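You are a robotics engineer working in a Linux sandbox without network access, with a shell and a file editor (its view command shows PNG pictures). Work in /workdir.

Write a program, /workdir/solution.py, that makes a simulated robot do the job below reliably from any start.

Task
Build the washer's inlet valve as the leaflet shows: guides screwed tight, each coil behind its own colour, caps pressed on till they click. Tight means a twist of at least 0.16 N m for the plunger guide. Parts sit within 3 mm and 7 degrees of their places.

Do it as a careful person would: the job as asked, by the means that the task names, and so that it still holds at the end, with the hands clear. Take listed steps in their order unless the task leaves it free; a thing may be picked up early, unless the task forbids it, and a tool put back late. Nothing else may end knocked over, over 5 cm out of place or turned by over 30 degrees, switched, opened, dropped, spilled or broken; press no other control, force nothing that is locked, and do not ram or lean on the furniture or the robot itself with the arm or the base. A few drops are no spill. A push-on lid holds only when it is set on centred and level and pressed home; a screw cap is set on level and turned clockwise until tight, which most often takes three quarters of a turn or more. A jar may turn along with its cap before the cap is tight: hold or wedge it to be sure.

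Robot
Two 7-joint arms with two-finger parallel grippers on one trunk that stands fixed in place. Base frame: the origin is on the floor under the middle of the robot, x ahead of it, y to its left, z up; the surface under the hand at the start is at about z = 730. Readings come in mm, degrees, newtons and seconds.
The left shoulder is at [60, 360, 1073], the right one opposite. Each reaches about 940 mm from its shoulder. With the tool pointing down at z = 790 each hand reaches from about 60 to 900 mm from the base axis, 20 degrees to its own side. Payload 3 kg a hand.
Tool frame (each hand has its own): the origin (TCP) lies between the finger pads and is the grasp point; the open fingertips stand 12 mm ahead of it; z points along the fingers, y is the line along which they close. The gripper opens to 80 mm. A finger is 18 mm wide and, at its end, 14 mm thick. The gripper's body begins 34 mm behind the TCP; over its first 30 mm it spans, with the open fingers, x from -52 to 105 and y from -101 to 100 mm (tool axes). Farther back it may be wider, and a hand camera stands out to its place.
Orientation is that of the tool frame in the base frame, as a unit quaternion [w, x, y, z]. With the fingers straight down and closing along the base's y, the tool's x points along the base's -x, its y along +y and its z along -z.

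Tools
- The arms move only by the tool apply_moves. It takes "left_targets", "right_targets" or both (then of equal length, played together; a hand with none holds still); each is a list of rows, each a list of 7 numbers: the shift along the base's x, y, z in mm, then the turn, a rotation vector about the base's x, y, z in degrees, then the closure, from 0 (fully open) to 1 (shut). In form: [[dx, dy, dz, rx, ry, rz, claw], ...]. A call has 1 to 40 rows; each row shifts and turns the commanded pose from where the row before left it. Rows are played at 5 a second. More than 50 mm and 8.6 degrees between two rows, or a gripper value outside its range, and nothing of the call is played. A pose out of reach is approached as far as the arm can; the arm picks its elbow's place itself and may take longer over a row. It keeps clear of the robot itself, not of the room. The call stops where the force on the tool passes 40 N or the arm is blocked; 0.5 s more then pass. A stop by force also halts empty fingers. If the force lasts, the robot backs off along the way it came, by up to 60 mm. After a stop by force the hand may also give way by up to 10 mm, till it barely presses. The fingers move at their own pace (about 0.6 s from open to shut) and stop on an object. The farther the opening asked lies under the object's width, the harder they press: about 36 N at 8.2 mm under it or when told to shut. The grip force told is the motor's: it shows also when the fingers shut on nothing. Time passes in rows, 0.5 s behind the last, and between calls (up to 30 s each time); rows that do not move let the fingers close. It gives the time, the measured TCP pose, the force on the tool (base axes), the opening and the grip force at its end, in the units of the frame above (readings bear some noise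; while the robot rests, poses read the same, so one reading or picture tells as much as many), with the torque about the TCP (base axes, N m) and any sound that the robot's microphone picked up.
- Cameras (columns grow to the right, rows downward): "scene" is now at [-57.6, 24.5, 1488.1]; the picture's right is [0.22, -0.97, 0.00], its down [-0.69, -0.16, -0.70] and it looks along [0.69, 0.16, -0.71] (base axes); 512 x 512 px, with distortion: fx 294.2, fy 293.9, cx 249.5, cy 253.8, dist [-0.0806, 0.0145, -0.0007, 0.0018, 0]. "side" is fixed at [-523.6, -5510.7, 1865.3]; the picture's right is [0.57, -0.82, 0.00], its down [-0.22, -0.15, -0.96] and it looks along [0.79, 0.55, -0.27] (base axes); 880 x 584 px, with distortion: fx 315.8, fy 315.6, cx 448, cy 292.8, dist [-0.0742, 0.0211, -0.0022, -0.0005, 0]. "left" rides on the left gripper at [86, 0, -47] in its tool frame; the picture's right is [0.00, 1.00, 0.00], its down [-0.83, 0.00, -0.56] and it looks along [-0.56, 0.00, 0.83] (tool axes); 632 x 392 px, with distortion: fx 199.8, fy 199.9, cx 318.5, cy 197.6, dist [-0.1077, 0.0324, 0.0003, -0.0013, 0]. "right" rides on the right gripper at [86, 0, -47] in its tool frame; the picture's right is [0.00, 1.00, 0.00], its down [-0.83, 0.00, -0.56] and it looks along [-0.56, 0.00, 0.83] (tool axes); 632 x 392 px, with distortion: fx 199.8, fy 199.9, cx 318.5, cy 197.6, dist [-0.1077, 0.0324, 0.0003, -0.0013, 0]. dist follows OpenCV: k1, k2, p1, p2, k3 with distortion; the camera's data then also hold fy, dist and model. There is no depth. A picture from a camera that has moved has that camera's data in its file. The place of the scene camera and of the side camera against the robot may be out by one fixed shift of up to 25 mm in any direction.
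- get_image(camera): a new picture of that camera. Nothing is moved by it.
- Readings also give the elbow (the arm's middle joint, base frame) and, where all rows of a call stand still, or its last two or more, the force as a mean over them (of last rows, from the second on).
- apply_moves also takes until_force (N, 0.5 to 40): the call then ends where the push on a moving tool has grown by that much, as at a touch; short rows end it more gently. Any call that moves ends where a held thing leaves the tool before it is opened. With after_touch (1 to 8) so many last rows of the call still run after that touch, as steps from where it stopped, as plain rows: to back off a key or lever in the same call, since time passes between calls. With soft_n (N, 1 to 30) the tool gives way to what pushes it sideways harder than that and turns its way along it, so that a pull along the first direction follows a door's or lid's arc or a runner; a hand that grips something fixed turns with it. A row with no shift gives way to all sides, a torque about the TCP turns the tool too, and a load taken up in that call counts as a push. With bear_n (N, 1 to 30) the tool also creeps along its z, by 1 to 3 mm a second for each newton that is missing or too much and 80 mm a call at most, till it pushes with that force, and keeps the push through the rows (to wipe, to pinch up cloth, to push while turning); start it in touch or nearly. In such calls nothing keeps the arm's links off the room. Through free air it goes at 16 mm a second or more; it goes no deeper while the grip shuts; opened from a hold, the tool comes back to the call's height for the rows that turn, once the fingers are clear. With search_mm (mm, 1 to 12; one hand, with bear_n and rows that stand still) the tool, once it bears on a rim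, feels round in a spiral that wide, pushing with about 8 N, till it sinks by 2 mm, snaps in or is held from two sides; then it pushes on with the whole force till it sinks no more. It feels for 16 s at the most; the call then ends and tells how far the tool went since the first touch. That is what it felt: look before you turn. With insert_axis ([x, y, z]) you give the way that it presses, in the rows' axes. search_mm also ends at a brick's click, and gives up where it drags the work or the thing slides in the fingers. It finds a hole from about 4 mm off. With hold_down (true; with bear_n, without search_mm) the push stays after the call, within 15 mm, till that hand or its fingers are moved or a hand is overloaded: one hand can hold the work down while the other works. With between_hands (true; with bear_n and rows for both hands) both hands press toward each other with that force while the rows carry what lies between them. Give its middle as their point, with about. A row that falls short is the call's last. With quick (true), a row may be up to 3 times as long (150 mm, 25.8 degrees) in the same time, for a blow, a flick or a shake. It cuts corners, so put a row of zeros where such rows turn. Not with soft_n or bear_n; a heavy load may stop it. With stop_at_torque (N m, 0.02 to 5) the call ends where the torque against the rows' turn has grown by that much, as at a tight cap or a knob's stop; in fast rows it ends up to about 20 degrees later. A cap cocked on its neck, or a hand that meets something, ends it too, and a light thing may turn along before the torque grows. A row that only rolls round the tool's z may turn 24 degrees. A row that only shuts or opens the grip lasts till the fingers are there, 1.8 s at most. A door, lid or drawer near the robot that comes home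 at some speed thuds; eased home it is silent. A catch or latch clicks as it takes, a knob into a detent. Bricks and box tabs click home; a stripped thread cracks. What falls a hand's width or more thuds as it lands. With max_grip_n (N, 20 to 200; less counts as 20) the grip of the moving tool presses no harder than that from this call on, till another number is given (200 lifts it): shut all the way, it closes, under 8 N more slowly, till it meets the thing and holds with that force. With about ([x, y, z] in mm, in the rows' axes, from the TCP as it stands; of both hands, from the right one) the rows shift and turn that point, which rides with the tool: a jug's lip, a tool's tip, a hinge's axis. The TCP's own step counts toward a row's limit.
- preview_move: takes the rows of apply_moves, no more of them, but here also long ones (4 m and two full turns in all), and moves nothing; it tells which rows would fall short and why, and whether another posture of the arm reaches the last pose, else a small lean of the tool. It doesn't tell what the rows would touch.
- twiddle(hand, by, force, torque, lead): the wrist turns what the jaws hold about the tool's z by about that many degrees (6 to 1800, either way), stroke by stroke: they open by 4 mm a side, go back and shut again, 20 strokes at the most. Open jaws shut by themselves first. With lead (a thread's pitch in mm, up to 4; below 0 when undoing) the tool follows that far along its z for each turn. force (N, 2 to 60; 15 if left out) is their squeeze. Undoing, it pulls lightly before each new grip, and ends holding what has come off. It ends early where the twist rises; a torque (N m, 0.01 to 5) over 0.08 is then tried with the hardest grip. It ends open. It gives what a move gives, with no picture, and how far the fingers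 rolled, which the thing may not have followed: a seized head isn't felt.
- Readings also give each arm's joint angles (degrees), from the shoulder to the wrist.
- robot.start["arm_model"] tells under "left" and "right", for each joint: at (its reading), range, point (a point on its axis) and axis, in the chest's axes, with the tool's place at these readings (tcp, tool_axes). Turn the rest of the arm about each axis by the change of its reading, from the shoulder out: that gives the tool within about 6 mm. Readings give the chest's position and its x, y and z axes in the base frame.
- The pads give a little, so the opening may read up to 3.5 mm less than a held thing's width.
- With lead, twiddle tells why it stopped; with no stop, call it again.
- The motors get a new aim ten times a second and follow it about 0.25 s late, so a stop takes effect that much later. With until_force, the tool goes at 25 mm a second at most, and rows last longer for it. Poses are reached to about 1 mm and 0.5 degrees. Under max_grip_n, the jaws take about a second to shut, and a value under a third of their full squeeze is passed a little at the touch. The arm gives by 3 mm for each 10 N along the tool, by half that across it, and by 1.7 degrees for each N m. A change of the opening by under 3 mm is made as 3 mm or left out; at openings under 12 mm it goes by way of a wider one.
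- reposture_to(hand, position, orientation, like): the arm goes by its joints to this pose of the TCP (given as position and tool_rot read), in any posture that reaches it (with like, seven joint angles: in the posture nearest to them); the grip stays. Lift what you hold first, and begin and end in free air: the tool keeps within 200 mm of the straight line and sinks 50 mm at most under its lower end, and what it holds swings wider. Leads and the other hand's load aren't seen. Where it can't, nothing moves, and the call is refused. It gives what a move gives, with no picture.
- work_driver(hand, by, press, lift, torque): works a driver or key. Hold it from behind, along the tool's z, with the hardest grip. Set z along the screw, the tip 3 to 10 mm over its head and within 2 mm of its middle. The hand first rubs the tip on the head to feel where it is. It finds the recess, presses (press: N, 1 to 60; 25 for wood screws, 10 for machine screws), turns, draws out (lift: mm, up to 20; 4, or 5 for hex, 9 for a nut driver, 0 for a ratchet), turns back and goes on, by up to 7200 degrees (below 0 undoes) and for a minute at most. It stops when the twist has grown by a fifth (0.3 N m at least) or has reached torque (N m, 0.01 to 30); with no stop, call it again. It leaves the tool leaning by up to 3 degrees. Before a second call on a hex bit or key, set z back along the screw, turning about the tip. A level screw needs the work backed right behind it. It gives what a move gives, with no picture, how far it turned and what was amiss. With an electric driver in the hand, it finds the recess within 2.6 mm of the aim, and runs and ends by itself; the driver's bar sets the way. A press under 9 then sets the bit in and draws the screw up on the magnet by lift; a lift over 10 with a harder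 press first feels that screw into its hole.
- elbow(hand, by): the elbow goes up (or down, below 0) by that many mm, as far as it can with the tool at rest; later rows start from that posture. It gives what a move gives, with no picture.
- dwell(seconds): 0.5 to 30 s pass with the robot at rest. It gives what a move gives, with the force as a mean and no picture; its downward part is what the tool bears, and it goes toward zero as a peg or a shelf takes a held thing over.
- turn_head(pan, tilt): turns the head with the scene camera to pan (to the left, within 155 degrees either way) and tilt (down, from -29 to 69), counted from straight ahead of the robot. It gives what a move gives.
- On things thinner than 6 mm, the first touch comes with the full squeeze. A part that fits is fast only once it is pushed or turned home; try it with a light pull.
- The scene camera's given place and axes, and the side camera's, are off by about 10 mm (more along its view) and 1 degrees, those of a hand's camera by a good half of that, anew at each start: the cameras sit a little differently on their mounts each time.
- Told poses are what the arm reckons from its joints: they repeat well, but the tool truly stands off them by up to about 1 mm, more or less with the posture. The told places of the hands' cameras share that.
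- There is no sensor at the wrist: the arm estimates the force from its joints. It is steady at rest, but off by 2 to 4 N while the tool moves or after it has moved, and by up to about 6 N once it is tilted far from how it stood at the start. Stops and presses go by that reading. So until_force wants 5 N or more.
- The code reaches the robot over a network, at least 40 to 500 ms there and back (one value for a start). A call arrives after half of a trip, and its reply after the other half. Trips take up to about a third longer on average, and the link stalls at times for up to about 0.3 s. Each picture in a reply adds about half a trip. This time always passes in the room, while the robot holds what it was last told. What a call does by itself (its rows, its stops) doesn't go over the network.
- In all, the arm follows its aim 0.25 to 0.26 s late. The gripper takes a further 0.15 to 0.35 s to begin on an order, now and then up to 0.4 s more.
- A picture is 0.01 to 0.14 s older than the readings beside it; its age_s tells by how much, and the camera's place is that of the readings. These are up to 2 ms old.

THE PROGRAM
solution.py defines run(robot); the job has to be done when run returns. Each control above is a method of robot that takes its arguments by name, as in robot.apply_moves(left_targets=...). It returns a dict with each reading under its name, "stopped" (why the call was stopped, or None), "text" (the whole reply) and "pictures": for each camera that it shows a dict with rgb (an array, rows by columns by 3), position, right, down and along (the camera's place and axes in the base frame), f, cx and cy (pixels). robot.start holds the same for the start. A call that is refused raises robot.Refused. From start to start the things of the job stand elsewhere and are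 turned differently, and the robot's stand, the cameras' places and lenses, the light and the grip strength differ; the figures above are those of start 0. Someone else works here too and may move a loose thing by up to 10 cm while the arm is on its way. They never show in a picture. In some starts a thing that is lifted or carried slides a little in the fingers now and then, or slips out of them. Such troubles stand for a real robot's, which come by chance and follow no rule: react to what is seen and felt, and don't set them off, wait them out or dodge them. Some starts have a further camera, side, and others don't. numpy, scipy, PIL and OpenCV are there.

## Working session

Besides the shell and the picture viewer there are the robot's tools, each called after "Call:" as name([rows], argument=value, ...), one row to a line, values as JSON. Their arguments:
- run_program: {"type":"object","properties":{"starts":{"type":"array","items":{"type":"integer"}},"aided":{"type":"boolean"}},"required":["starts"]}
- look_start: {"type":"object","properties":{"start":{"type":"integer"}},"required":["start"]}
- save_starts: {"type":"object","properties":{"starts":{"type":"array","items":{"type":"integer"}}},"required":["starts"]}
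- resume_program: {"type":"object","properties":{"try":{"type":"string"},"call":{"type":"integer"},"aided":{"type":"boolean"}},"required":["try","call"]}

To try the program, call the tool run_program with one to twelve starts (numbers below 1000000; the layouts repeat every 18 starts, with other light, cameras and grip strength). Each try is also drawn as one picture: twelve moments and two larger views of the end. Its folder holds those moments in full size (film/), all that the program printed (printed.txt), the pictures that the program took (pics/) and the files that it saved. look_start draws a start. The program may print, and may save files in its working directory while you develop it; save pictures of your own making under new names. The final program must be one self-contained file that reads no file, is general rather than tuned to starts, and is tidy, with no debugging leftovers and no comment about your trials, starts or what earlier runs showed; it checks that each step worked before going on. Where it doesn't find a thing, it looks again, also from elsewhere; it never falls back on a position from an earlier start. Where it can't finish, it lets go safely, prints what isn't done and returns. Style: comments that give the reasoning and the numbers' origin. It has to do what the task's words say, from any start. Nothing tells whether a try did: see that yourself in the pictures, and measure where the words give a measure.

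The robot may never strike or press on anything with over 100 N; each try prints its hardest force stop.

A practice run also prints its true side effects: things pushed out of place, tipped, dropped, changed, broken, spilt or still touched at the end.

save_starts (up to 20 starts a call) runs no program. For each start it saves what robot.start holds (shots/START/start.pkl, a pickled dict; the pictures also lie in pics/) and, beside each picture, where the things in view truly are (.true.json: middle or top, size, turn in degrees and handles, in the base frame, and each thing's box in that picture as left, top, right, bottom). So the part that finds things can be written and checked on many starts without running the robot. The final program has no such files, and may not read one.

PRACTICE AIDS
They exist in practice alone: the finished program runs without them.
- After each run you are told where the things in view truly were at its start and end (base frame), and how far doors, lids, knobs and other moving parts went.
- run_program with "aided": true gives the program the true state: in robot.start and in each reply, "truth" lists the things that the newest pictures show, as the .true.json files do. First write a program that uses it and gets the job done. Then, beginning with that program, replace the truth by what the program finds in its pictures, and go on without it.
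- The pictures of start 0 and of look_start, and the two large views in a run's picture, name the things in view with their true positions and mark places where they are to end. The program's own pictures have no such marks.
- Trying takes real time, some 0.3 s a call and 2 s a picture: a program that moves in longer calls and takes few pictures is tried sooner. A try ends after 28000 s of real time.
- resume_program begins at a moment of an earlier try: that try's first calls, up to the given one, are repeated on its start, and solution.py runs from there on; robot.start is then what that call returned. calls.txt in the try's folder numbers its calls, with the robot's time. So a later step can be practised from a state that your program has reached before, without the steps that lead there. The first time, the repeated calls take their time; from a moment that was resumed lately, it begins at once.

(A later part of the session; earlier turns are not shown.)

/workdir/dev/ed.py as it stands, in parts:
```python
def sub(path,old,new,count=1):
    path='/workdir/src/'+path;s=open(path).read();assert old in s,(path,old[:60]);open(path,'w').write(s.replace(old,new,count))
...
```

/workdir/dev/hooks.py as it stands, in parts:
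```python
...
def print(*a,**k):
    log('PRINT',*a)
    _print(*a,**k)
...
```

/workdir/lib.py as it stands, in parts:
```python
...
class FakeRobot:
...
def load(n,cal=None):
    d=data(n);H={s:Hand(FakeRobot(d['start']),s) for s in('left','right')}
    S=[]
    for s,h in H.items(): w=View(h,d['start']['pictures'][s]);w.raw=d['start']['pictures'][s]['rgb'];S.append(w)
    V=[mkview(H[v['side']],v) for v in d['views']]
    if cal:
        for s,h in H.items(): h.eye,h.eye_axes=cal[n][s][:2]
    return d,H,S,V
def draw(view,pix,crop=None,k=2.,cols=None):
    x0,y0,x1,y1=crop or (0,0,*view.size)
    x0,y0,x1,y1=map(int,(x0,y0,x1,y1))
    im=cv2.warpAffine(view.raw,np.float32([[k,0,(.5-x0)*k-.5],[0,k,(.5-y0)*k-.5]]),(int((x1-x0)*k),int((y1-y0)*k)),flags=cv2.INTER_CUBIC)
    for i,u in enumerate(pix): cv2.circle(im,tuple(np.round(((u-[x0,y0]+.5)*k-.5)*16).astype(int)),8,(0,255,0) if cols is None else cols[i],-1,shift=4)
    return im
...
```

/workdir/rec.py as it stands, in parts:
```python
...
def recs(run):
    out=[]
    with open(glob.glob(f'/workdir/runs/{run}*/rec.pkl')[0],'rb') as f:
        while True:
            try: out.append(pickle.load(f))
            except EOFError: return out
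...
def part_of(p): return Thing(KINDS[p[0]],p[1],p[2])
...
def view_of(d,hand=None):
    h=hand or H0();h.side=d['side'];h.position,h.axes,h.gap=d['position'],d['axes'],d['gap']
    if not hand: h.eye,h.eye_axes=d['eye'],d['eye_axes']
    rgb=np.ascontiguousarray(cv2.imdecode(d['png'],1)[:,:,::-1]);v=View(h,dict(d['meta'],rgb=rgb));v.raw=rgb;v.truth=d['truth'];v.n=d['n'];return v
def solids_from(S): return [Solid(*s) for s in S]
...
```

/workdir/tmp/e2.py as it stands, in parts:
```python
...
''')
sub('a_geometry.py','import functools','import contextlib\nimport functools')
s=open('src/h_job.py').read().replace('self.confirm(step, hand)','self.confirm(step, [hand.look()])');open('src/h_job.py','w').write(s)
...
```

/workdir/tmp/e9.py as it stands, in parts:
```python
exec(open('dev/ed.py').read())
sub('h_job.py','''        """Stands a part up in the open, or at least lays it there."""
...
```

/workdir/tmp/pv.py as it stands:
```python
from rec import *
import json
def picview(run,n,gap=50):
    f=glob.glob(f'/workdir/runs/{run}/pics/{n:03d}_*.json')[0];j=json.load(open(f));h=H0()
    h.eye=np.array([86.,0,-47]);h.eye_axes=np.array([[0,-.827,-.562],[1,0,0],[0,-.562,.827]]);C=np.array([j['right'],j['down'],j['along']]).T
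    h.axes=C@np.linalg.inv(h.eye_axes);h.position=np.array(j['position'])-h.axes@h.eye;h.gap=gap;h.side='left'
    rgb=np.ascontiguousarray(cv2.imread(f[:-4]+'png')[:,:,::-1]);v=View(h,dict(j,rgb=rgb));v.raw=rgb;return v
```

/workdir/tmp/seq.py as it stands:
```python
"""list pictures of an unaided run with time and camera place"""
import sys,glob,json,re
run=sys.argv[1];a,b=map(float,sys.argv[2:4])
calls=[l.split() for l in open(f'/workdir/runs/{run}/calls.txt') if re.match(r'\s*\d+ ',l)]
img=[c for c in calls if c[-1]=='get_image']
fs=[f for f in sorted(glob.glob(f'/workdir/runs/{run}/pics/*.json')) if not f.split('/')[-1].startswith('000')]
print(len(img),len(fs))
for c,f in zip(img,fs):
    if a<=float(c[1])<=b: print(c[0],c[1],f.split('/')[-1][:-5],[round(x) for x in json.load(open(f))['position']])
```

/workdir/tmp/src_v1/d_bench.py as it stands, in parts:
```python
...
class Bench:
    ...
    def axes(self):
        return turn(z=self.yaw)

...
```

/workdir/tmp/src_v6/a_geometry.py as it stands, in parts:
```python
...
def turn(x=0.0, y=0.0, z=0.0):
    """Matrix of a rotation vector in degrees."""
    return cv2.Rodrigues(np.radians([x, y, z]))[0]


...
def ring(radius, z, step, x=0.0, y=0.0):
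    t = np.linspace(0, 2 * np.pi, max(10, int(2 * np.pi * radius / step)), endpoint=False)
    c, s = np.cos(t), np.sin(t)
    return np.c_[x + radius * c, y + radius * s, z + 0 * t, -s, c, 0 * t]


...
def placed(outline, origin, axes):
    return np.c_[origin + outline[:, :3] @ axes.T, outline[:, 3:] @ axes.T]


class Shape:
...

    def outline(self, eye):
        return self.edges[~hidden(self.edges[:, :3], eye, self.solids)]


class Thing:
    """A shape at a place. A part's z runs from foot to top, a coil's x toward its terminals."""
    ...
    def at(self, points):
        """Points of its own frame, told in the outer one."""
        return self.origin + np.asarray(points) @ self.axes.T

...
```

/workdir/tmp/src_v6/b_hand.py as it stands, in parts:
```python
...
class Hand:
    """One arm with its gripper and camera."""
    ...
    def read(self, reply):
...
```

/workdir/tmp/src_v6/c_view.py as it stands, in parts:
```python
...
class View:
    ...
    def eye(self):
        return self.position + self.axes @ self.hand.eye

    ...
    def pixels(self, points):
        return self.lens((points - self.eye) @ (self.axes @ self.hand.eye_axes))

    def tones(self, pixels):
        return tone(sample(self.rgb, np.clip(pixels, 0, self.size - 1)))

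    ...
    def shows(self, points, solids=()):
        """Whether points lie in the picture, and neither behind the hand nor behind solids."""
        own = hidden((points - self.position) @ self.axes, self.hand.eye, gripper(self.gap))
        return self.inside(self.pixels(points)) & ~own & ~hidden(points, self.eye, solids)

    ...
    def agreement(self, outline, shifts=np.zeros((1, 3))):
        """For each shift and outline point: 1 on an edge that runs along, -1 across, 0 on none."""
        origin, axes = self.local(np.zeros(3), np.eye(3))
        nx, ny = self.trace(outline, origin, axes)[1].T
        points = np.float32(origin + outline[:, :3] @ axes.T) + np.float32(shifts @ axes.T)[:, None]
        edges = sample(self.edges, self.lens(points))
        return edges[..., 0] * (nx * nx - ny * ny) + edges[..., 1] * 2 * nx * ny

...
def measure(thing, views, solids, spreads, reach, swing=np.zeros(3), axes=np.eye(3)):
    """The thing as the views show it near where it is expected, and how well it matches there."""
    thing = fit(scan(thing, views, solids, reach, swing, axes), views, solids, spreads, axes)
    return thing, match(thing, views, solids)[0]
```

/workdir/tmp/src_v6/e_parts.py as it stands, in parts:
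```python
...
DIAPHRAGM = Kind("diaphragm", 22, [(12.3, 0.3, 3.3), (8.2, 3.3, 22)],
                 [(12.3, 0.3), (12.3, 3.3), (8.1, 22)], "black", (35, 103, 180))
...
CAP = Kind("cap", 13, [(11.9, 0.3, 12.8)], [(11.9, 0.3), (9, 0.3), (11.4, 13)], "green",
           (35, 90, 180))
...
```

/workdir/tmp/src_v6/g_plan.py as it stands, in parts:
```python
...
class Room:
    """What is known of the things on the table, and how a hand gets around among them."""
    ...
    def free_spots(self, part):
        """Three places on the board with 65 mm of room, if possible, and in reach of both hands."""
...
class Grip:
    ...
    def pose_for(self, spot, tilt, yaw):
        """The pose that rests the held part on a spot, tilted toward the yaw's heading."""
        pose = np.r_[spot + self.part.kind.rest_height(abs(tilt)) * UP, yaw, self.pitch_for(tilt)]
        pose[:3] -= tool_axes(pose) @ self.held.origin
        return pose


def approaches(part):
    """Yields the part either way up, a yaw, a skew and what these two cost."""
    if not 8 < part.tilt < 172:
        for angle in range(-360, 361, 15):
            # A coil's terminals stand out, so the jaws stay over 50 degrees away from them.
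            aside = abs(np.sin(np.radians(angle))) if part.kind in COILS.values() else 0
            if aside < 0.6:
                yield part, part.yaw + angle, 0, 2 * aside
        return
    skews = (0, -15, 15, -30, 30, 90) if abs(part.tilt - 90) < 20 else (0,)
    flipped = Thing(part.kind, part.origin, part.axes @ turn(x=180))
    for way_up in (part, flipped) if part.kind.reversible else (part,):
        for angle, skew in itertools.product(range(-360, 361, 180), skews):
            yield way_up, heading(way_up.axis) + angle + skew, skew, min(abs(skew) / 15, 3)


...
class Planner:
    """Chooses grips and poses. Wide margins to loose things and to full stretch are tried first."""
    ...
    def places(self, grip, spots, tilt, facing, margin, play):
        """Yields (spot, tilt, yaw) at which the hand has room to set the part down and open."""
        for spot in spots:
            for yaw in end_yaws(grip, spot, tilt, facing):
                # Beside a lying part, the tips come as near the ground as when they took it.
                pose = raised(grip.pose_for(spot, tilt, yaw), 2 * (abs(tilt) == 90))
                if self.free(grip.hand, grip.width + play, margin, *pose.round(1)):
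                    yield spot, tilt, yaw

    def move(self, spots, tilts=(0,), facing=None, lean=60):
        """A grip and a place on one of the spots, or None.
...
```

View /workdir/tmp/m_045a.png

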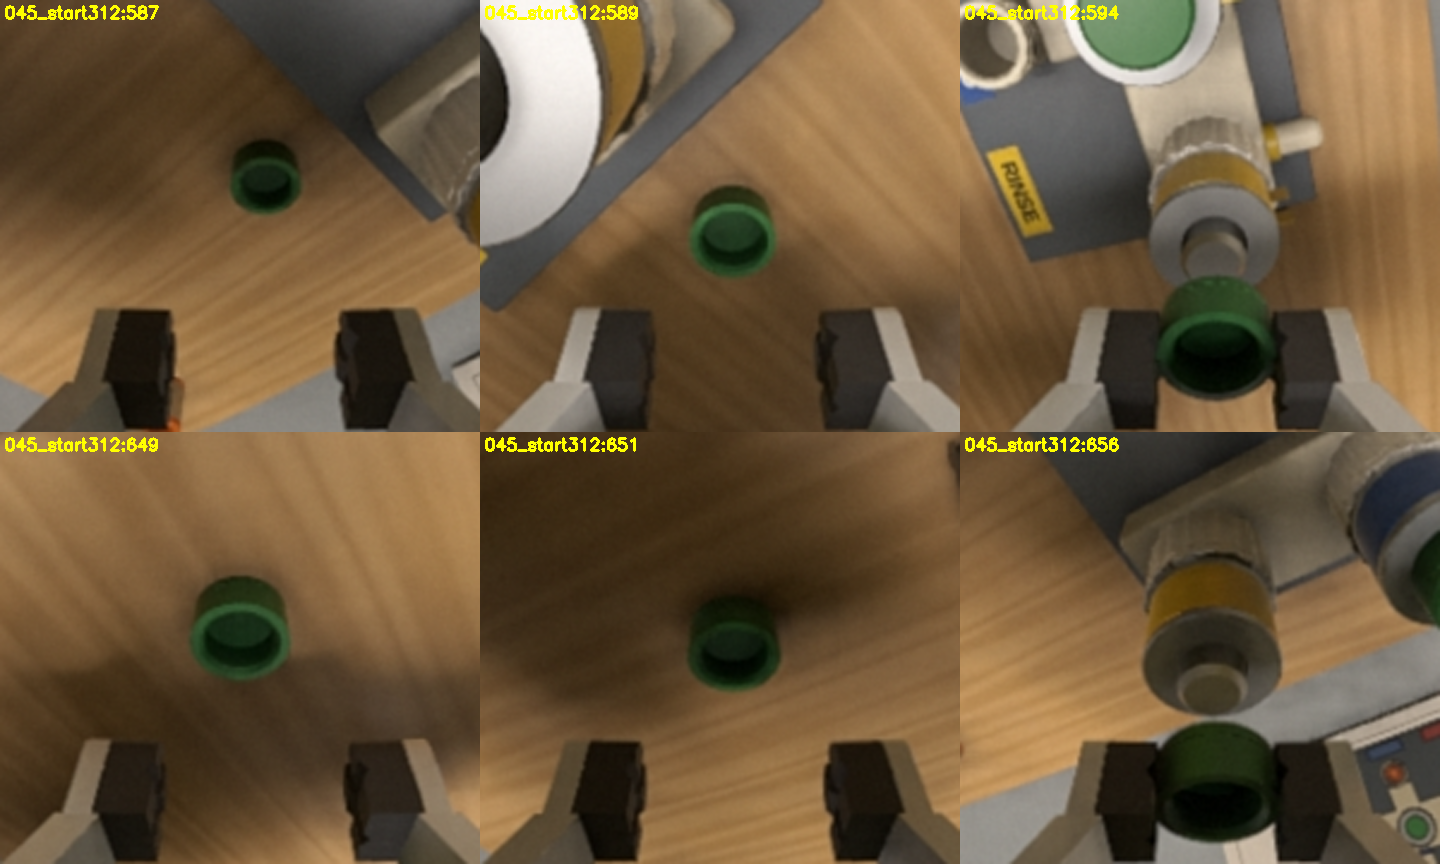

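```bash
cd /workdir && cat dev/x_flip.py; cat src/c_view.py; grep -n "def gripper" -A32 src/*.py | cut -d- -f3- | head -60; cat rec.py
```

```text
def flip(job,part):
    R=job.room
    for tilts in ((90,-90),(180,-180)):
        part=job.inspect(part);R.tried.append(part)
        m=Planner(R,part).move(list(R.free_spots(part)),tilts)
        if not m: log('FLIP no plan');return
        job.take(part,m[0]);g=job.grip;job.set_down(m[1]);part=R.loose[-1]
        if abs(m[1][1])==180: R.loose[-1]=part=Thing(part.kind,part.origin,turn(x=180))
    R.look_round(part.origin,(0,));log('FLIPPED',vs(part))
def experiment(robot):
    job=restored(robot,12);R=job.room
    for part in [p for p in R.loose if p.kind is CAP][:2]:
        try: flip(job,part)
        except Failed as e: log('FLIP failed',e);job.free_hands()
    for part in [p for p in R.loose if p.kind is CAP]:
        views=R.look_round(part.origin,BOTH_SIDES)
        record(what='flip',part=pp(part),views=[pv(v) for v in views],solids=ps(R.solids(part)),n=ST['n'])
    R.loose=[];job.survey()


# -- Pictures --------------------------------------------------------------------------------------

def sample(image, pixels):
    """The image between its pixels, at any array of (column, row); remap wants short rows."""
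    flat = pixels.reshape(-1, 2).astype(np.float32)
    rows = np.pad(flat, ((0, -len(flat) % 512 or 512), (0, 0))).reshape(-1, 512, 2)
    values = cv2.remap(image, rows, None, cv2.INTER_LINEAR)
    return values.reshape(-1, *image.shape[2:])[:len(flat)].reshape(
        pixels.shape[:-1] + image.shape[2:])


def tone(rgb):
    """In logarithms, shadows and colour casts only add a constant; 12 keeps noise in black low."""
    return np.log(rgb + 12)


class View:
    """A hand camera's picture. Its place follows from the tool's, through the calibrated mount."""

    def __init__(self, hand, picture):
        self.hand, self.position, self.axes, self.gap = hand, hand.position, hand.axes, hand.gap
        self.focus = np.float32([picture["f"], picture["fy"]])
        self.middle = np.float32([picture["cx"], picture["cy"]])
        self.dist = np.float32(picture["dist"])
        self.rgb = cv2.GaussianBlur(picture["rgb"].astype(np.float32), (0, 0), 0.6)
        self.size = np.array(self.rgb.shape[1::-1])
        # Edge direction as a doubled angle, since steel may be darker or brighter than its
        # ground; the length levels off at 1 above 4 % contrast a pixel, clear of wood grain.
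        soft = cv2.GaussianBlur(tone(self.rgb), (0, 0), 0.6)
        gx, gy = (cv2.Sobel(soft, -1, *order, scale=1 / 8) for order in ((1, 0), (0, 1)))
        power = (gx * gx + gy * gy).mean(2) + 0.04 ** 2
        self.edges = np.dstack([(gx * gx - gy * gy).mean(2), 2 * (gx * gy).mean(2)])
        self.edges /= power[..., None]

    @property
    def eye(self):
        return self.position + self.axes @ self.hand.eye

    def local(self, origin, axes):
        """A frame, told in the camera's axes."""
        camera = self.axes @ self.hand.eye_axes
        return camera.T @ (origin - self.eye), camera.T @ axes

    def lens(self, points):
        """Pixels of points in the camera's axes, by OpenCV's model; far outside if unseen."""
        k1, k2, p1, p2, _ = self.dist
        depth = np.maximum(points[..., 2], 1e-3)
        x, y = np.clip(points[..., 0] / depth, -3, 3), np.clip(points[..., 1] / depth, -3, 3)
        r = x * x + y * y
        bend = 1 + r * (k1 + k2 * r) + 2 * (p1 * y + p2 * x)
        return np.stack([x * bend + p2 * r, y * bend + p1 * r], -1) * self.focus + self.middle

    def pixels(self, points):
        return self.lens((points - self.eye) @ (self.axes @ self.hand.eye_axes))

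    def tones(self, pixels):
        return tone(sample(self.rgb, np.clip(pixels, 0, self.size - 1)))

    def inside(self, pixels):
        return ((pixels > 4) & (pixels < self.size - 5)).all(-1)

    def shows(self, points, solids=()):
        """Whether points lie in the picture, and neither behind the hand nor behind solids."""
        own = hidden((points - self.position) @ self.axes, self.hand.eye, gripper(self.gap))
        return self.inside(self.pixels(points)) & ~own & ~hidden(points, self.eye, solids)

    def seen(self, outline, solids=()):
        return outline[self.shows(outline[:, :3], solids)]

    def trace(self, outline, origin, axes):
        """Pixels of an outline whose frame is given in the camera's axes, and its normals."""
        seen = placed(outline, origin, axes)
        pixels = self.lens(seen[:, :3])
        along = unit(self.lens(seen[:, :3] + 0.1 * seen[:, 3:]) - pixels)
        return pixels, along[:, ::-1] * [-1, 1]

    def agreement(self, outline, shifts=np.zeros((1, 3))):
        """For each shift and outline point: 1 on an edge that runs along, -1 across, 0 on none."""
        origin, axes = self.local(np.zeros(3), np.eye(3))
        nx, ny = self.trace(outline, origin, axes)[1].T
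        points = np.float32(origin + outline[:, :3] @ axes.T) + np.float32(shifts @ axes.T)[:, None]
        edges = sample(self.edges, self.lens(points))
        return edges[..., 0] * (nx * nx - ny * ny) + edges[..., 1] * 2 * nx * ny

    def nearest_edges(self, pixels, normals, reach):
        """Shift along each normal to the strongest edge near by, and a weight for it.

        The slope is sampled every quarter pixel, and a parabola through its peak gives the rest.
        """
        shifts = np.arange(-reach - 0.75, reach + 0.76, 0.25)
        across = pixels[:, None] + shifts[:, None] * normals[:, None]
        along = normals[:, None, ::-1] * [-1, 1]
        colour = sum(sample(self.rgb, across + k * along) for k in (-1, 0, 1)) / 3
        slope = np.linalg.norm(colour[:, 4:] - colour[:, :-4], axis=2)
        before, here, after = slope[:, :-2], slope[:, 1:-1], slope[:, 2:]
        shifts = shifts[3:-3]
        peaks = here * (here >= before) * (here > after)
        best = np.arange(len(peaks)), np.argmax(peaks * np.exp(-(shifts / reach) ** 2), 1)
        bow = np.minimum(before[best] - 2 * here[best] + after[best], -1e-6)
        shift = shifts[best[1]] + 0.125 * np.clip((before[best] - after[best]) / bow, -1, 1)
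        contrast = peaks[best] / (colour.mean((1, 2)) + 30)
        return shift, contrast ** 2 / (contrast ** 2 + 0.08 ** 2)


def fit_edges(sights, spreads, reaches):
    """Small corrections that lay outlines on the pictures' edges, by robust Gauss-Newton steps.

    A sight is (view, outline, frame); frame(corrections) is the outline's frame in the camera's
    axes. spreads are the corrections' expected sizes, reaches the search widths in pixels.
    """
    x = np.zeros(len(spreads))
    stiffness = np.diag(1 / np.square(spreads))
    for reach in reaches:
        slopes, shifts, weights = [np.zeros((0, len(x)))], [[]], [[]]
        for view, outline, frame in sights:
            if len(outline):
                pixels, normals = view.trace(outline, *frame(x))
                shift, weight = view.nearest_edges(pixels, normals, reach)
                moved = [view.lens(placed(outline, *frame(x + 0.01 * e))[:, :3]) - pixels
                         for e in np.eye(len(x))]
                slopes.append((np.array(moved) * normals).sum(2).T / 0.01)
                shifts.append(shift)
                weights.append(weight)
        slopes, shifts, weights = map(np.concatenate, (slopes, shifts, weights))
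        step = np.zeros(len(x))
        for width in (0.6 * reach, 0.4 * reach, 0.3 * reach, 0.3 * reach):
            trusted = slopes.T * weights / (1 + ((shifts - slopes @ step) / width) ** 2)
            step = np.linalg.solve(trusted @ slopes + stiffness, trusted @ shifts - stiffness @ x)
        x += step
    return x


def match(thing, views, solids, shifts=np.zeros((1, 3)), most=1000):
    """For each shift: how well the thing's outline meets the pictures' edges, 1 at best."""
    found = [view.agreement(seen[::len(seen) // most + 1], shifts) for view in views
             if len(seen := view.seen(thing.outline(view.eye), solids))]
    return np.hstack(found + [np.zeros((len(shifts), 3))]).mean(1)


def scan(thing, views, solids, reach, swing=np.zeros(3), axes=np.eye(3)):
    """Tries all shifts within reach along the axes, and turns up to the swing's rotation vector.

    Of equal matches, a small penalty picks the one that is nearest to what was expected.
    """
    step = max(1, max(reach) // 9)
    shifts = grid(*[(-far, far, step) for far in reach]) @ axes.T
    shares = np.linspace(-1, 1, 9) if np.any(swing) else [0]
    turned = [thing.shifted(0, turn(*share * (axes @ swing))) for share in shares]
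    scores = np.array([match(t, views, solids, shifts, 90) - 0.02 * abs(share)
                       for t, share in zip(turned, shares)])
    scores -= 0.04 * np.linalg.norm(shifts, axis=1) / max(reach)
    i, j = np.unravel_index(scores.argmax(), scores.shape)
    return turned[i].shifted(shifts[j])


def fit(thing, views, solids, spreads, axes=np.eye(3)):
    """Lays the outline on the edges; spreads free its shift along, and its turn about, the axes."""
    free = np.flatnonzero(spreads)

    def changed(x):
        change = np.zeros(6)
        change[free] = x
        return axes @ change[:3], turn(*axes @ change[3:])

    def frame(view, x):
        shift, spin = changed(x)
        return view.local(thing.origin + shift, spin)

    sights = [(view, placed(view.seen(thing.outline(view.eye), solids), -thing.origin, np.eye(3)),
               functools.partial(frame, view)) for view in views]
    return thing.shifted(*changed(fit_edges(sights, np.take(spreads, free), (3, 2, 1.5))))


def measure(thing, views, solids, spreads, reach, swing=np.zeros(3), axes=np.eye(3)):
    """The thing as the views show it near where it is expected, and how well it matches there."""
    thing = fit(scan(thing, views, solids, reach, swing, axes), views, solids, spreads, axes)
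    return thing, match(thing, views, solids)[0]
src/d_bench.py:16:def gripper(gap):
    """What the hand's own camera sees of it."""
    return fingers(gap) + [box(-20, 20, -102, 102, -60, -34)]


@functools.cache
def hand_points(gap):
    """The hand's surface; what lies behind the fingers is 3 mm larger all round than it is."""
    body = [box(-23, 23, -105, 105, -60, -33), box(-58, -20, -21, 21, -95, -42),
            Solid((93, 0, -67), (16, 18, 17), turn(y=-34)), box(20, 85, -18, 18, -100, -68)]
    wrist = [box(-30, 30, -105, 105, -165, -60), cylinder(48, -280, -120)]
    spacings = (fingers(gap), 5), (body, 9), (wrist, 25)
    return np.vstack([solid.points(step) for solids, step in spacings for solid in solids])


def pad_outline(gap):
    """The fingertips' edges on the camera's side; the black pad ends 9.3 mm from its face."""
    edges = []
    for s in (-1, 1):
        y = s * (gap / 2 + np.array([2.5, 7, 9.3, 14.2]))
        edges += [line((9, y[0], 8.6), (9, y[3], 8.6), 1.5),
                  line((9, y[0], -6.7), (9, y[2], -6.7), 1.5),
                  line((-8.1, y[0], -6.7), (-8.1, y[1], -6.7), 1.2),
                  line((9, y[2], 8), (9, y[2], -6), 1.5), line((9, y[3], 8), (9, y[3], -6), 2.5)]
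    return np.vstack(edges)


# Board, valve body and leaflet, measured in pictures. The valve's frame lies on the board under
# the middle seat, with x from the inlet toward the seats; the board's is where the valve stands at
# first. The leaflet puts each coil behind the label of its colour.
SEATS = {"red": 64.0, "blue": 0.0, "yellow": -64.0}
INLET = -58.0
TABLE, PLATE, BLOCK = -10.0, 8.0, 30.0
from lib import *
def recs(run):
    out=[]
    with open(glob.glob(f'/workdir/runs/{run}*/rec.pkl')[0],'rb') as f:
        while True:
            try: out.append(pickle.load(f))
            except EOFError: return out
KINDS={k.name:k for k in (VALVE,BOARD,LEAFLET,DIAPHRAGM,PLUNGER,GUIDE,CAP,FILTER,*COILS.values())}
def part_of(p): return Thing(KINDS[p[0]],p[1],p[2])
class H0: pass
def view_of(d,hand=None):
    h=hand or H0();h.side=d['side'];h.position,h.axes,h.gap=d['position'],d['axes'],d['gap']
    if not hand: h.eye,h.eye_axes=d['eye'],d['eye_axes']
    rgb=np.ascontiguousarray(cv2.imdecode(d['png'],1)[:,:,::-1]);v=View(h,dict(d['meta'],rgb=rgb));v.raw=rgb;v.truth=d['truth'];v.n=d['n'];return v
def solids_from(S): return [Solid(*s) for s in S]
def true_of(kind,truth,near):
    T=[t for t in truth if kind_of(t['name']) is kind]
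    if not T: return None
    t=min(T,key=lambda t:np.linalg.norm(true_part(t).origin-near));return true_part(t).origin,t['tilt'],t['yaw']
```

```bash
cd /workdir && grep -l "def experiment" runs/*/solution.py | while read f; do d=$(dirname $f); if grep -q -i "flip" <(sed -n '/def experiment/,$p' $f); then echo == $d; grep -v "locate_valve\|gauge" $d/log.txt | cut -c1-190 | head -50; fi; done; cat src/d_bench.py | sed -n 1,75p
```

```text
== runs/035_start102
[4 1152s]   inspect cap moved [-0.4  0.2  0. ] err [ 0.1  0.7 -0.2] tilt 0/0 head -90/-90
[4 1152s] plan cap [ -96.  -159.7    6.5] 7s None
[4 1152s] FLIP no plan
[8 1167s]   inspect cap moved [-0.6  0.3  0. ] err [ 0.2  0.8 -0.2] tilt 0/0 head -90/-176
[8 1167s] plan cap [-101.8 -263.6    6.5] 4s None
[8 1167s] FLIP no plan
[46 1241s] search 4 fitted 12 views 12 10s valve [740.4 -18.6 739.4] 0.23 leaflet [147.2 -42.9  -7. ] 4.0
[46 1241s] end


# -- Hand, bench and calibration -------------------------------------------------------------------

# The hand in the tool frame. The task gives the fingers' size and the body's span; the rest is
# measured in the hand camera's own pictures.
TIP = 12.4


def fingers(gap):
    return [box(-wide, wide, s * (gap / 2 + inner), s * (gap / 2 + outer), back, front)
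            for s in (-1, 1) for wide, inner, outer, back, front in (
                (9, 0, 14.5, -7, TIP), (10, 7, 23, -20, -7), (12, 7, 29, -34, -20))]


def gripper(gap):
    """What the hand's own camera sees of it."""
    return fingers(gap) + [box(-20, 20, -102, 102, -60, -34)]


@functools.cache
def hand_points(gap):
    """The hand's surface; what lies behind the fingers is 3 mm larger all round than it is."""
    body = [box(-23, 23, -105, 105, -60, -33), box(-58, -20, -21, 21, -95, -42),
            Solid((93, 0, -67), (16, 18, 17), turn(y=-34)), box(20, 85, -18, 18, -100, -68)]
    wrist = [box(-30, 30, -105, 105, -165, -60), cylinder(48, -280, -120)]
    spacings = (fingers(gap), 5), (body, 9), (wrist, 25)
    return np.vstack([solid.points(step) for solids, step in spacings for solid in solids])


def pad_outline(gap):
    """The fingertips' edges on the camera's side; the black pad ends 9.3 mm from its face."""
    edges = []
    for s in (-1, 1):
        y = s * (gap / 2 + np.array([2.5, 7, 9.3, 14.2]))
        edges += [line((9, y[0], 8.6), (9, y[3], 8.6), 1.5),
                  line((9, y[0], -6.7), (9, y[2], -6.7), 1.5),
                  line((-8.1, y[0], -6.7), (-8.1, y[1], -6.7), 1.2),
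                  line((9, y[2], 8), (9, y[2], -6), 1.5), line((9, y[3], 8), (9, y[3], -6), 2.5)]
    return np.vstack(edges)


# Board, valve body and leaflet, measured in pictures. The valve's frame lies on the board under
# the middle seat, with x from the inlet toward the seats; the board's is where the valve stands at
# first. The leaflet puts each coil behind the label of its colour.
SEATS = {"red": 64.0, "blue": 0.0, "yellow": -64.0}
INLET = -58.0
TABLE, PLATE, BLOCK = -10.0, 8.0, 30.0
# The task gives the table's height roughly; calibration finds the true one.
BOARD_HEIGHT = 730 - TABLE
LABELS = [rectangle(-92, -77.8, y - 21, y + 21, PLATE + 1, 4.5) for y in SEATS.values()]
VALVE = Shape("valve body",
              [box(-96, 40, -100, 100, 0, PLATE), box(-21.6, 21.6, -87.6, 87.6, 0, BLOCK),
               box(-46, 0, -12, 12, 0, BLOCK - 2), cylinder(15, 0, 42, INLET)]
              + [cylinder(16, 0, 38, 0, y) for y in SEATS.values()]
              + [box(0, 48, y - 7, y + 7, PLATE, 26) for y in SEATS.values()],
              [rectangle(-96, 40, -100, 100, PLATE, 7), ring(10.7, 42.4, 3, INLET),
               rectangle(-21.6, 21.6, -87.6, 87.6, BLOCK, 4), *LABELS])
BOARD = Shape("board",
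              [box(-600, 900, -900, 900, TABLE - 400, TABLE), box(-241, 99, -330, 330, TABLE, 0),
               box(-215, -97, 136, 164, 0, 12.5)],
              [rectangle(-241, 99, -330, 330, z, 1.5) for z in (TABLE, 0)]
              + [rectangle(-215, -97, 136, 164, z, 1.5) for z in (0, 12.5)]
              + [ring(5, 12.5, 1.5, x, 150) for x in (-111, -156, -201)]
              + [rectangle(-236.2, -221.8, -60.2, 60.2, 0.3, 1.5)])
# An A3 sheet that leans back by 30 degrees. Its frame lies in the middle of its lower edge, with x
# up the sheet. The solid is 6 mm larger all round for the fit's error, and covers the prop too.
LEAFLET = Shape("leaflet", [box(-20, 306, -216, 216, -90, 3)],
                [rectangle(0, 297, -210, 210, 0, 10)])


def spot_valve(views, board_height):
    """Looks for the valve's three labels on their grey plate, in plan views of 2 mm cells.

    Most of the brightness is taken out, so that the colours count and shadows don't.
```

```bash
cd /workdir && cat lib.py; sed -n '/^def end_yaws/,$p' src/g_plan.py; ls tmp/*.py | tr '\n' ' '; grep -l "Planner" tmp/*.py | head; for d in runs/03[23]_*; do grep -h "inspect cap\|inspect diaph" $d/log.txt | cut -c1-130; done
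```

```text
import glob,pickle,types,time,sys
exec(''.join(open(f).read() for f in sorted(glob.glob('/workdir/src/*.py'))))
from dv import data,show
STARTS=[0,1,2]+list(range(21,36))
class FakeRobot:
    def __init__(s,start): s.start=start
def mkview(hand,v):
    hand.position,hand.axes,hand.gap=v['position'],v['axes'],v['gap'];w=View(hand,v['pic']);w.raw=v['pic']['rgb'];w.tag=v.get('tag');w.truth=v.get('truth');return w
def load(n,cal=None):
    d=data(n);H={s:Hand(FakeRobot(d['start']),s) for s in('left','right')}
    S=[]
    for s,h in H.items(): w=View(h,d['start']['pictures'][s]);w.raw=d['start']['pictures'][s]['rgb'];S.append(w)
    V=[mkview(H[v['side']],v) for v in d['views']]
    if cal:
        for s,h in H.items(): h.eye,h.eye_axes=cal[n][s][:2]
    return d,H,S,V
def draw(view,pix,crop=None,k=2.,cols=None):
    x0,y0,x1,y1=crop or (0,0,*view.size)
    x0,y0,x1,y1=map(int,(x0,y0,x1,y1))
    im=cv2.warpAffine(view.raw,np.float32([[k,0,(.5-x0)*k-.5],[0,k,(.5-y0)*k-.5]]),(int((x1-x0)*k),int((y1-y0)*k)),flags=cv2.INTER_CUBIC)
    for i,u in enumerate(pix): cv2.circle(im,tuple(np.round(((u-[x0,y0]+.5)*k-.5)*16).astype(int)),8,(0,255,0) if cols is None else cols[i],-1,shift=4)
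    return im
def kind_of(name):
    for k,K in (('cap',CAP),('guide',GUIDE),('plunger',PLUNGER),*[(c+' coil',k) for c,k in COILS.items()],('filter',FILTER),('diaphragm',DIAPHRAGM)):
        if k in name: return K
def truths(V):
    T={}
    for v in V:
        for t in [t for t in v.truth or [] if kind_of(t['name'])]: T[(t['name'],tuple(np.round(np.array(t['centre'])/1)))]=t
    return list(T.values())
def true_part(t):
    K=kind_of(t['name']);c=np.array(t['centre'],float)
    if K in COILS.values(): return Thing(K,c-2.5*turn(z=t['yaw'])[:,1],turn(z=t['yaw']+90))
    return Thing(K,c)
CAL=pickle.load(open('/workdir/tmp/cal1.pkl','rb'))
def scene(n):
    d,H,S,V=load(n,CAL);o,y=CAL[n]['bench'];return Room(Thing(VALVE,o,turn(z=y)),list(H.values())),V,truths(V)
def end_yaws(grip, spot, tilt, facing):
    """Yaws to set down at, best first.

    A part left lying should point across the arm's line: the wrist bends most easily sideways.
    """
    if facing is not None:
        upright = grip.held.moved(0, tool_axes([0, 0, 0, 0, grip.pitch_for(0)]))
        return wrap(facing - upright.yaw) + np.array([0, -360, 360])
    bearing = grip.hand.bearing(spot)
    liked = (bearing + grip.pose[3]) / 2
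    if abs(tilt) == 90:
        liked = bearing - 90 * grip.hand.sign * (grip.skew != 90)
    return sorted(range(-240, 241, 15), key=lambda yaw: abs(yaw - liked))
tmp/an.py tmp/body_collect.py tmp/cal0.py tmp/cal1.py tmp/cal2.py tmp/cand.py tmp/cand2.py tmp/cand3.py tmp/cand4.py tmp/coil0.py tmp/coil1.py tmp/coil2.py tmp/col.py tmp/crop.py tmp/det.py tmp/det2.py tmp/e1.py tmp/e2.py tmp/e3.py tmp/e4.py tmp/e5.py tmp/e6.py tmp/e7.py tmp/e8.py tmp/e9.py tmp/f2.py tmp/feas.py tmp/final_1.py tmp/final_2.py tmp/gauge1.py tmp/gauge2.py tmp/geo1.py tmp/geo2.py tmp/geo3.py tmp/hand.py tmp/hold1.py tmp/hold2.py tmp/insp.py tmp/low.py tmp/mont.py tmp/mont2.py tmp/noise.py tmp/pl2.py tmp/pl3.py tmp/plan1.py tmp/pv.py tmp/seq.py tmp/slides.py tmp/term.py tmp/term1.py tmp/term2.py tmp/term3.py tmp/term4.py tmp/term5.py tmp/track.py tmp/v1.py tmp/v2.py tmp/v3.py tmp/v4.py tmp/valve1.py tmp/x_head.py tmp/e2.py
tmp/e3.py
tmp/e9.py
tmp/final_1.py
tmp/final_2.py
tmp/pl2.py
tmp/pl3.py
tmp/plan1.py
[71 165s]   inspect diaphragm moved [-0.  -0.1  0.6] err [0.  0.5 1.2] tilt 106/103 head 88/165
[90 204s]   inspect diaphragm moved [-1.5 -1.6  0. ] err [ 0.1  0.2 -0.1] tilt 0/0 head -90/-180
```

```bash
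cd /workdir && cp -r src tmp/src_v7 && python3 - <<'EOF'
exec(open('dev/ed.py').read())
s=open('src/e_parts.py').read()
open('src/e_parts.py','w').write(s+'''

def turned_to_mouth(cap, views, solids):
    """The cap with its foot at the open end; either way up, it has the same silhouette.

    The mouth's inner rim meets edges by about 0.6, the plain top by 0, so 0.25 parts the two.
    """
    def openness(way):
        rim = placed(ring(9, CAP.cylinders[0, 1], 1.5), way.origin, way.axes)
        return sum((view.agreement(rim)[0] - 0.25) @ view.shows(rim[:, :3], solids + way.solids)
                   for view in views)
    return max(cap, cap.flipped(), key=openness)
''')
sub('a_geometry.py','''    def outline(self, eye):
        return placed(self.kind''','''    def flipped(self):
        return Thing(self.kind, self.origin, self.axes @ turn(x=180))

    def outline(self, eye):
        return placed(self.kind''')
sub('g_plan.py','''    flipped = Thing(part.kind, part.origin, part.axes @ turn(x=180))
    for way_up in (part, flipped) if''','''    for way_up in (part, part.flipped()) if''')
sub('g_plan.py','2 * (abs(tilt) == 90))','2 * (abs(tilt) >= 90))')
sub('g_plan.py','''    if abs(tilt) == 90:
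        liked''','''    if abs(tilt) >= 90:
        liked''')
EOF
cat > tmp/mouth1.py <<'EOF'
from pv import *
def vals(cap,views,solids):
    out=[]
    for way in (cap,cap.flipped()):
        rim=placed(ring(9,CAP.cylinders[0,1],1.5),way.origin,way.axes)
        out.append([f'{v.agreement(rim)[0][m].mean():.2f}/{m.sum()}' for v in views if (m:=v.shows(rim[:,:3],solids+way.solids)).any()])
    return out
for d in sorted(glob.glob('runs/03[23]_*')):
    print(d[5:],end=' ')
    for r in recs(d[5:]):
        if r['what']=='take' and r['part'][0]=='cap':
            V=[view_of(v) for v in r['views']];S=solids_from(r['solids']);cap=part_of(r['seen'])
            print(vals(cap,V,S)[1],round(turned_to_mouth(cap,V,S).tilt),end=' ')
    print()
for a,b in ((587,589),(649,651)):
    V=[picview('045_start312',n,38) for n in (a,b)]
    cap,sc=measure(Thing(CAP,(V[1].position*[1,1,0]+[0,0,746.5])),V,[],(3,3,1,0,0,0),(12,12,0))
    print(cap.origin,sc,vals(cap,V,[]),turned_to_mouth(cap,V,[]).tilt)
EOF
cat > tmp/flip1.py <<'EOF'
from rec import *
s=pickle.load(open(sorted(glob.glob('shots/*/start.pkl'))[0],'rb'))
S=[r for r in recs('033_start102') if r['what']=='search'][-1]
H=[Hand(FakeRobot(s),x) for x in('left','right')]
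R=Room(part_of(S['valve']),H);R.leaflet=part_of(S['leaflet']);R.reaches=lambda *a:True
for kind in (CAP,DIAPHRAGM):
  for xy in ((-100,-200),(-30,-130),(-180,60)):
    p=Thing(kind,R.board.at([*xy,kind.height/2])).flipped();R.loose=[p];P=Planner(R,p);spots=list(R.free_spots(p))
    for tilt in (90,96,102,105,108,111):
        t=time.time();m=P.move(spots,{-tilt,tilt})
        print(kind.name,xy,tilt,f'{time.time()-t:.0f}s',m and (m[0].hand.side,m[0].pose.round(1),m[0].pose_for(*m[1]).round(1),m[0].contact,m[0].play),flush=True)
        if m and kind is DIAPHRAGM: break
EOF
export PYTHONPATH=$PYTHONPATH:tmp:.; python3 tmp/mouth1.py; python3 tmp/flip1.py
```

```text
032_start101 ['0.12/37', '0.25/37'] 0 ['0.24/37', '0.14/37'] 0 ['0.07/37', '0.27/37'] 0 
032_start105 ['0.15/37', '0.16/37'] 0 ['0.03/37', '0.12/37'] 0 ['0.28/37', '0.31/37'] 180 
032_start93 ['0.19/37', '0.25/37'] 0 ['0.00/37', '0.21/37'] 0 ['0.24/37', '0.27/37'] 180 
032_start95 ['0.09/37', '0.23/37'] 0 ['0.07/37', '0.20/37'] 0 ['0.09/37', '0.18/37'] 0 
032_start97 ['0.21/37', '0.21/37'] 0 ['0.09/37', '0.22/37'] 0 ['0.30/37', '0.32/37'] 180 
033_start102 ['0.23/37', '0.25/37'] 0 ['0.12/37', '0.12/37'] 0 ['0.08/37', '0.21/37'] 0 
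033_start103 ['0.14/37', '0.12/37'] 0 ['0.07/37', '0.14/37'] 0 ['0.13/37', '0.23/37'] 0 
033_start106 ['0.09/37', '0.26/37'] 0 ['0.06/37', '0.19/37'] 0 ['-0.04/37', '0.03/37'] 0 ['0.08/37', '0.23/37'] 0 
033_start107 ['0.14/37', '0.15/37'] 0 ['0.02/37', '0.11/37'] 0 ['0.04/37', '0.21/37'] 0 
[774.64   0.3  746.44] 0.5164643368538026 [[], ['-0.01/37', '0.86/37']] 180.0
[720.07 -34.85 746.47] 0.43728972748615624 [[], ['0.89/37', '-0.11/37']] 180.0
cap (-100, -200) 90 21s None
cap (-100, -200) 96 3s ('right', array([ 641.1, -219.5,  757.6,   15. ,  -30. ]), array([ 554.9, -211.6,  753.2,  165. ,   54. ]), np.float64(9.0), 14)
cap (-100, -200) 102 2s ('right', array([ 641.1, -219.5,  755.9,   15. ,   42. ]), array([ 596.4, -184.5,  754.5,    0. ,  -36. ]), np.float64(9.5), 14)
cap (-100, -200) 105 1s ('right', array([ 641.1, -219.5,  756. ,   15. ,   36. ]), array([ 596.4, -184.5,  755.2,    0. ,  -39. ]), np.float64(11.5), 14)
cap (-100, -200) 108 1s ('right', array([ 641.1, -219.5,  756. ,   15. ,   36. ]), array([ 596.5, -184.5,  755.8,    0. ,  -36. ]), np.float64(11.5), 14)
cap (-100, -200) 111 1s ('right', array([ 641.1, -219.5,  756. ,   15. ,   36. ]), array([ 608.5, -193.6,  756.4,  105. ,  -33. ]), np.float64(11.5), 14)
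cap (-30, -130) 90 5s None
cap (-30, -130) 96 7s None
cap (-30, -130) 102 1s ('right', array([ 711. , -149.4,  757.6,   45. ,  -33. ]), array([ 603.1, -163.5,  754.8,  105. ,   45. ]), np.float64(9.5), 14)
cap (-30, -130) 105 1s ('right', array([ 711. , -149.4,  757.6,   45. ,  -33. ]), array([ 603.1, -163.6,  755.6,  105. ,   42. ]), np.float64(9.5), 14)
cap (-30, -130) 108 1s ('right', array([ 711. , -149.4,  757.6,   45. ,  -33. ]), array([ 603.2, -163.8,  756.3,  105. ,   39. ]), np.float64(9.5), 14)
cap (-30, -130) 111 1s ('right', array([ 711. , -149.4,  757.6,   45. ,  -33. ]), array([ 603.2, -164. ,  757. ,  105. ,   36. ]), np.float64(9.5), 14)
cap (-180, 60) 90 32s None
cap (-180, 60) 96 4s ('left', array([560.8,  40.4, 757.6, -30. , -30. ]), array([ 544.6,   32.4,  753.2, -165. ,   54. ]), np.float64(9.0), 14)
cap (-180, 60) 102 2s ('left', array([560.8,  40.4, 756. , -30. , -36. ]), array([ 550.9,   26.9,  754.5, -120. ,   42. ]), np.float64(11.5), 14)
cap (-180, 60) 105 2s ('left', array([560.8,  40.4, 756. , -30. , -36. ]), array([ 551. ,   27. ,  755.2, -120. ,   39. ]), np.float64(11.5), 14)
cap (-180, 60) 108 2s ('left', array([560.8,  40.4, 756. , -30. , -36. ]), array([ 551.1,   27.2,  755.8, -120. ,   36. ]), np.float64(11.5), 14)
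cap (-180, 60) 111 2s ('left', array([560.8,  40.4, 756. , -30. , -36. ]), array([ 551.2,   27.3,  756.4, -120. ,   33. ]), np.float64(11.5), 14)
diaphragm (-100, -200) 90 41s None
diaphragm (-100, -200) 96 35s None
diaphragm (-100, -200) 102 5s ('right', array([ 641.1, -219.5,  770.1,   15. ,   42. ]), array([ 587.5, -189.5,  754. ,   15. ,  -36. ]), np.float64(3.0), 14)
diaphragm (-30, -130) 90 27s None
diaphragm (-30, -130) 96 26s None
diaphragm (-30, -130) 102 3s ('right', array([ 711. , -149.4,  770.1,   15. ,  -39. ]), array([ 601.1, -155.9,  754. ,  105. ,   39. ]), np.float64(3.0), 14)
diaphragm (-180, 60) 90 63s None
diaphragm (-180, 60) 96 52s None
diaphragm (-180, 60) 102 7s ('left', array([560.8,  40.4, 770.1, -30. , -42. ]), array([ 546.2,   18.7,  754. , -120. ,   36. ]), np.float64(3.0), 14)
```

```bash
cd /workdir && python3 tmp/seq.py 045_start312 1330 1800 | awk '$NF+0<880 || $(NF)+0<880' | tr -d ']' | awk '$NF<880' ; cat > tmp/mouth2.py <<'EOF'
from pv import *
def feats(way,v):
    z=CAP.cylinders[0,1]
    R=lambda r:placed(ring(1,z,0.17)*[r,r,1,1,1,1],way.origin,way.axes)
    ag=v.agreement(R(9))[0].mean()
    t=lambda r:v.tones(v.pixels(R(r)[:,:3])).mean(1)
    return ag,(t(10.3)-t(7.3)).mean(),np.abs(t(10.3)-t(7.3)).mean(),np.std(np.r_[t(7.3),t(5),t(2.5)])
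def tile(way,v):
    c=v.pixels(way.origin);return draw(v,[],(c[0]-30,c[1]-30,c[0]+30,c[1]+30),2.)[:118,:118]
U=[];T=[]
for d in sorted(glob.glob('runs/03[23]_*')):
    for r in recs(d[5:]):
        if r['what']=='take' and r['part'][0]=='cap':
            V=[view_of(v) for v in r['views']];cap=part_of(r['seen']).flipped()
            U.append(np.mean([feats(cap,v) for v in V],0));T.append(tile(cap,V[1]))
U=np.array(U);print('upright min',U.min(0).round(2),'max',U.max(0).round(2))
import json
for f in sorted(glob.glob('runs/045_start312/pics/*_left.json')):
    n=int(f.split('/')[-1][:3]);p=json.load(open(f))['position']
    if n>580 and p[2]<880:
        v=picview('045_start312',n,38);ray=v.axes@v.hand.eye_axes[:,2];g=v.eye+ray*(746.5-v.eye[2])/ray[2]
        cap,sc=measure(Thing(CAP,g).flipped(),[v],[],(3,3,3,0,0,0),(30,30,0))
        cap,sc=measure(cap,[v],[],(3,3,3,0,0,0),(3,3,0))
        print(n,round(sc,2),np.round(feats(cap,v),2));T.append(tile(cap,v))
while len(T)%11: T.append(T[0]*0)
cv2.imwrite('tmp/mouth2.png',np.vstack([np.hstack(T[i:i+11]) for i in range(0,len(T),11)])[:,:,::-1])
EOF
export PYTHONPATH=$PYTHONPATH:tmp:.; python3 tmp/mouth2.py
```

```text
245 245
654 1404.1 711_left [738, 38, 839
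656 1408.2 713_left [632, -14, 845
714 1530.2 773_left [738, 38, 840
716 1534.3 775_left [628, -12, 835
770 1655.6 830_left [735, 40, 836
772 1659.7 832_left [625, -10, 832
830 1781.3 892_left [737, 39, 840
832 1785.5 894_left [627, -11, 834
upright min [-0.01 -0.02  0.04  0.03] max [0.31 0.07 0.11 0.12]
587 0.82 [0.9  0.59 0.59 0.27]
589 0.81 [0.89 0.61 0.61 0.28]
649 0.81 [0.9  0.71 0.71 0.26]
651 0.77 [0.73 0.54 0.54 0.31]
711 0.8 [0.91 0.73 0.73 0.28]
713 0.75 [0.66 0.54 0.55 0.38]
773 0.79 [0.9  0.72 0.72 0.3 ]
775 0.73 [0.61 0.59 0.59 0.42]
830 0.82 [0.94 0.83 0.83 0.27]
832 0.81 [0.81 0.61 0.61 0.38]
892 0.8 [0.91 0.77 0.77 0.28]
894 0.78 [0.77 0.66 0.66 0.41]
```

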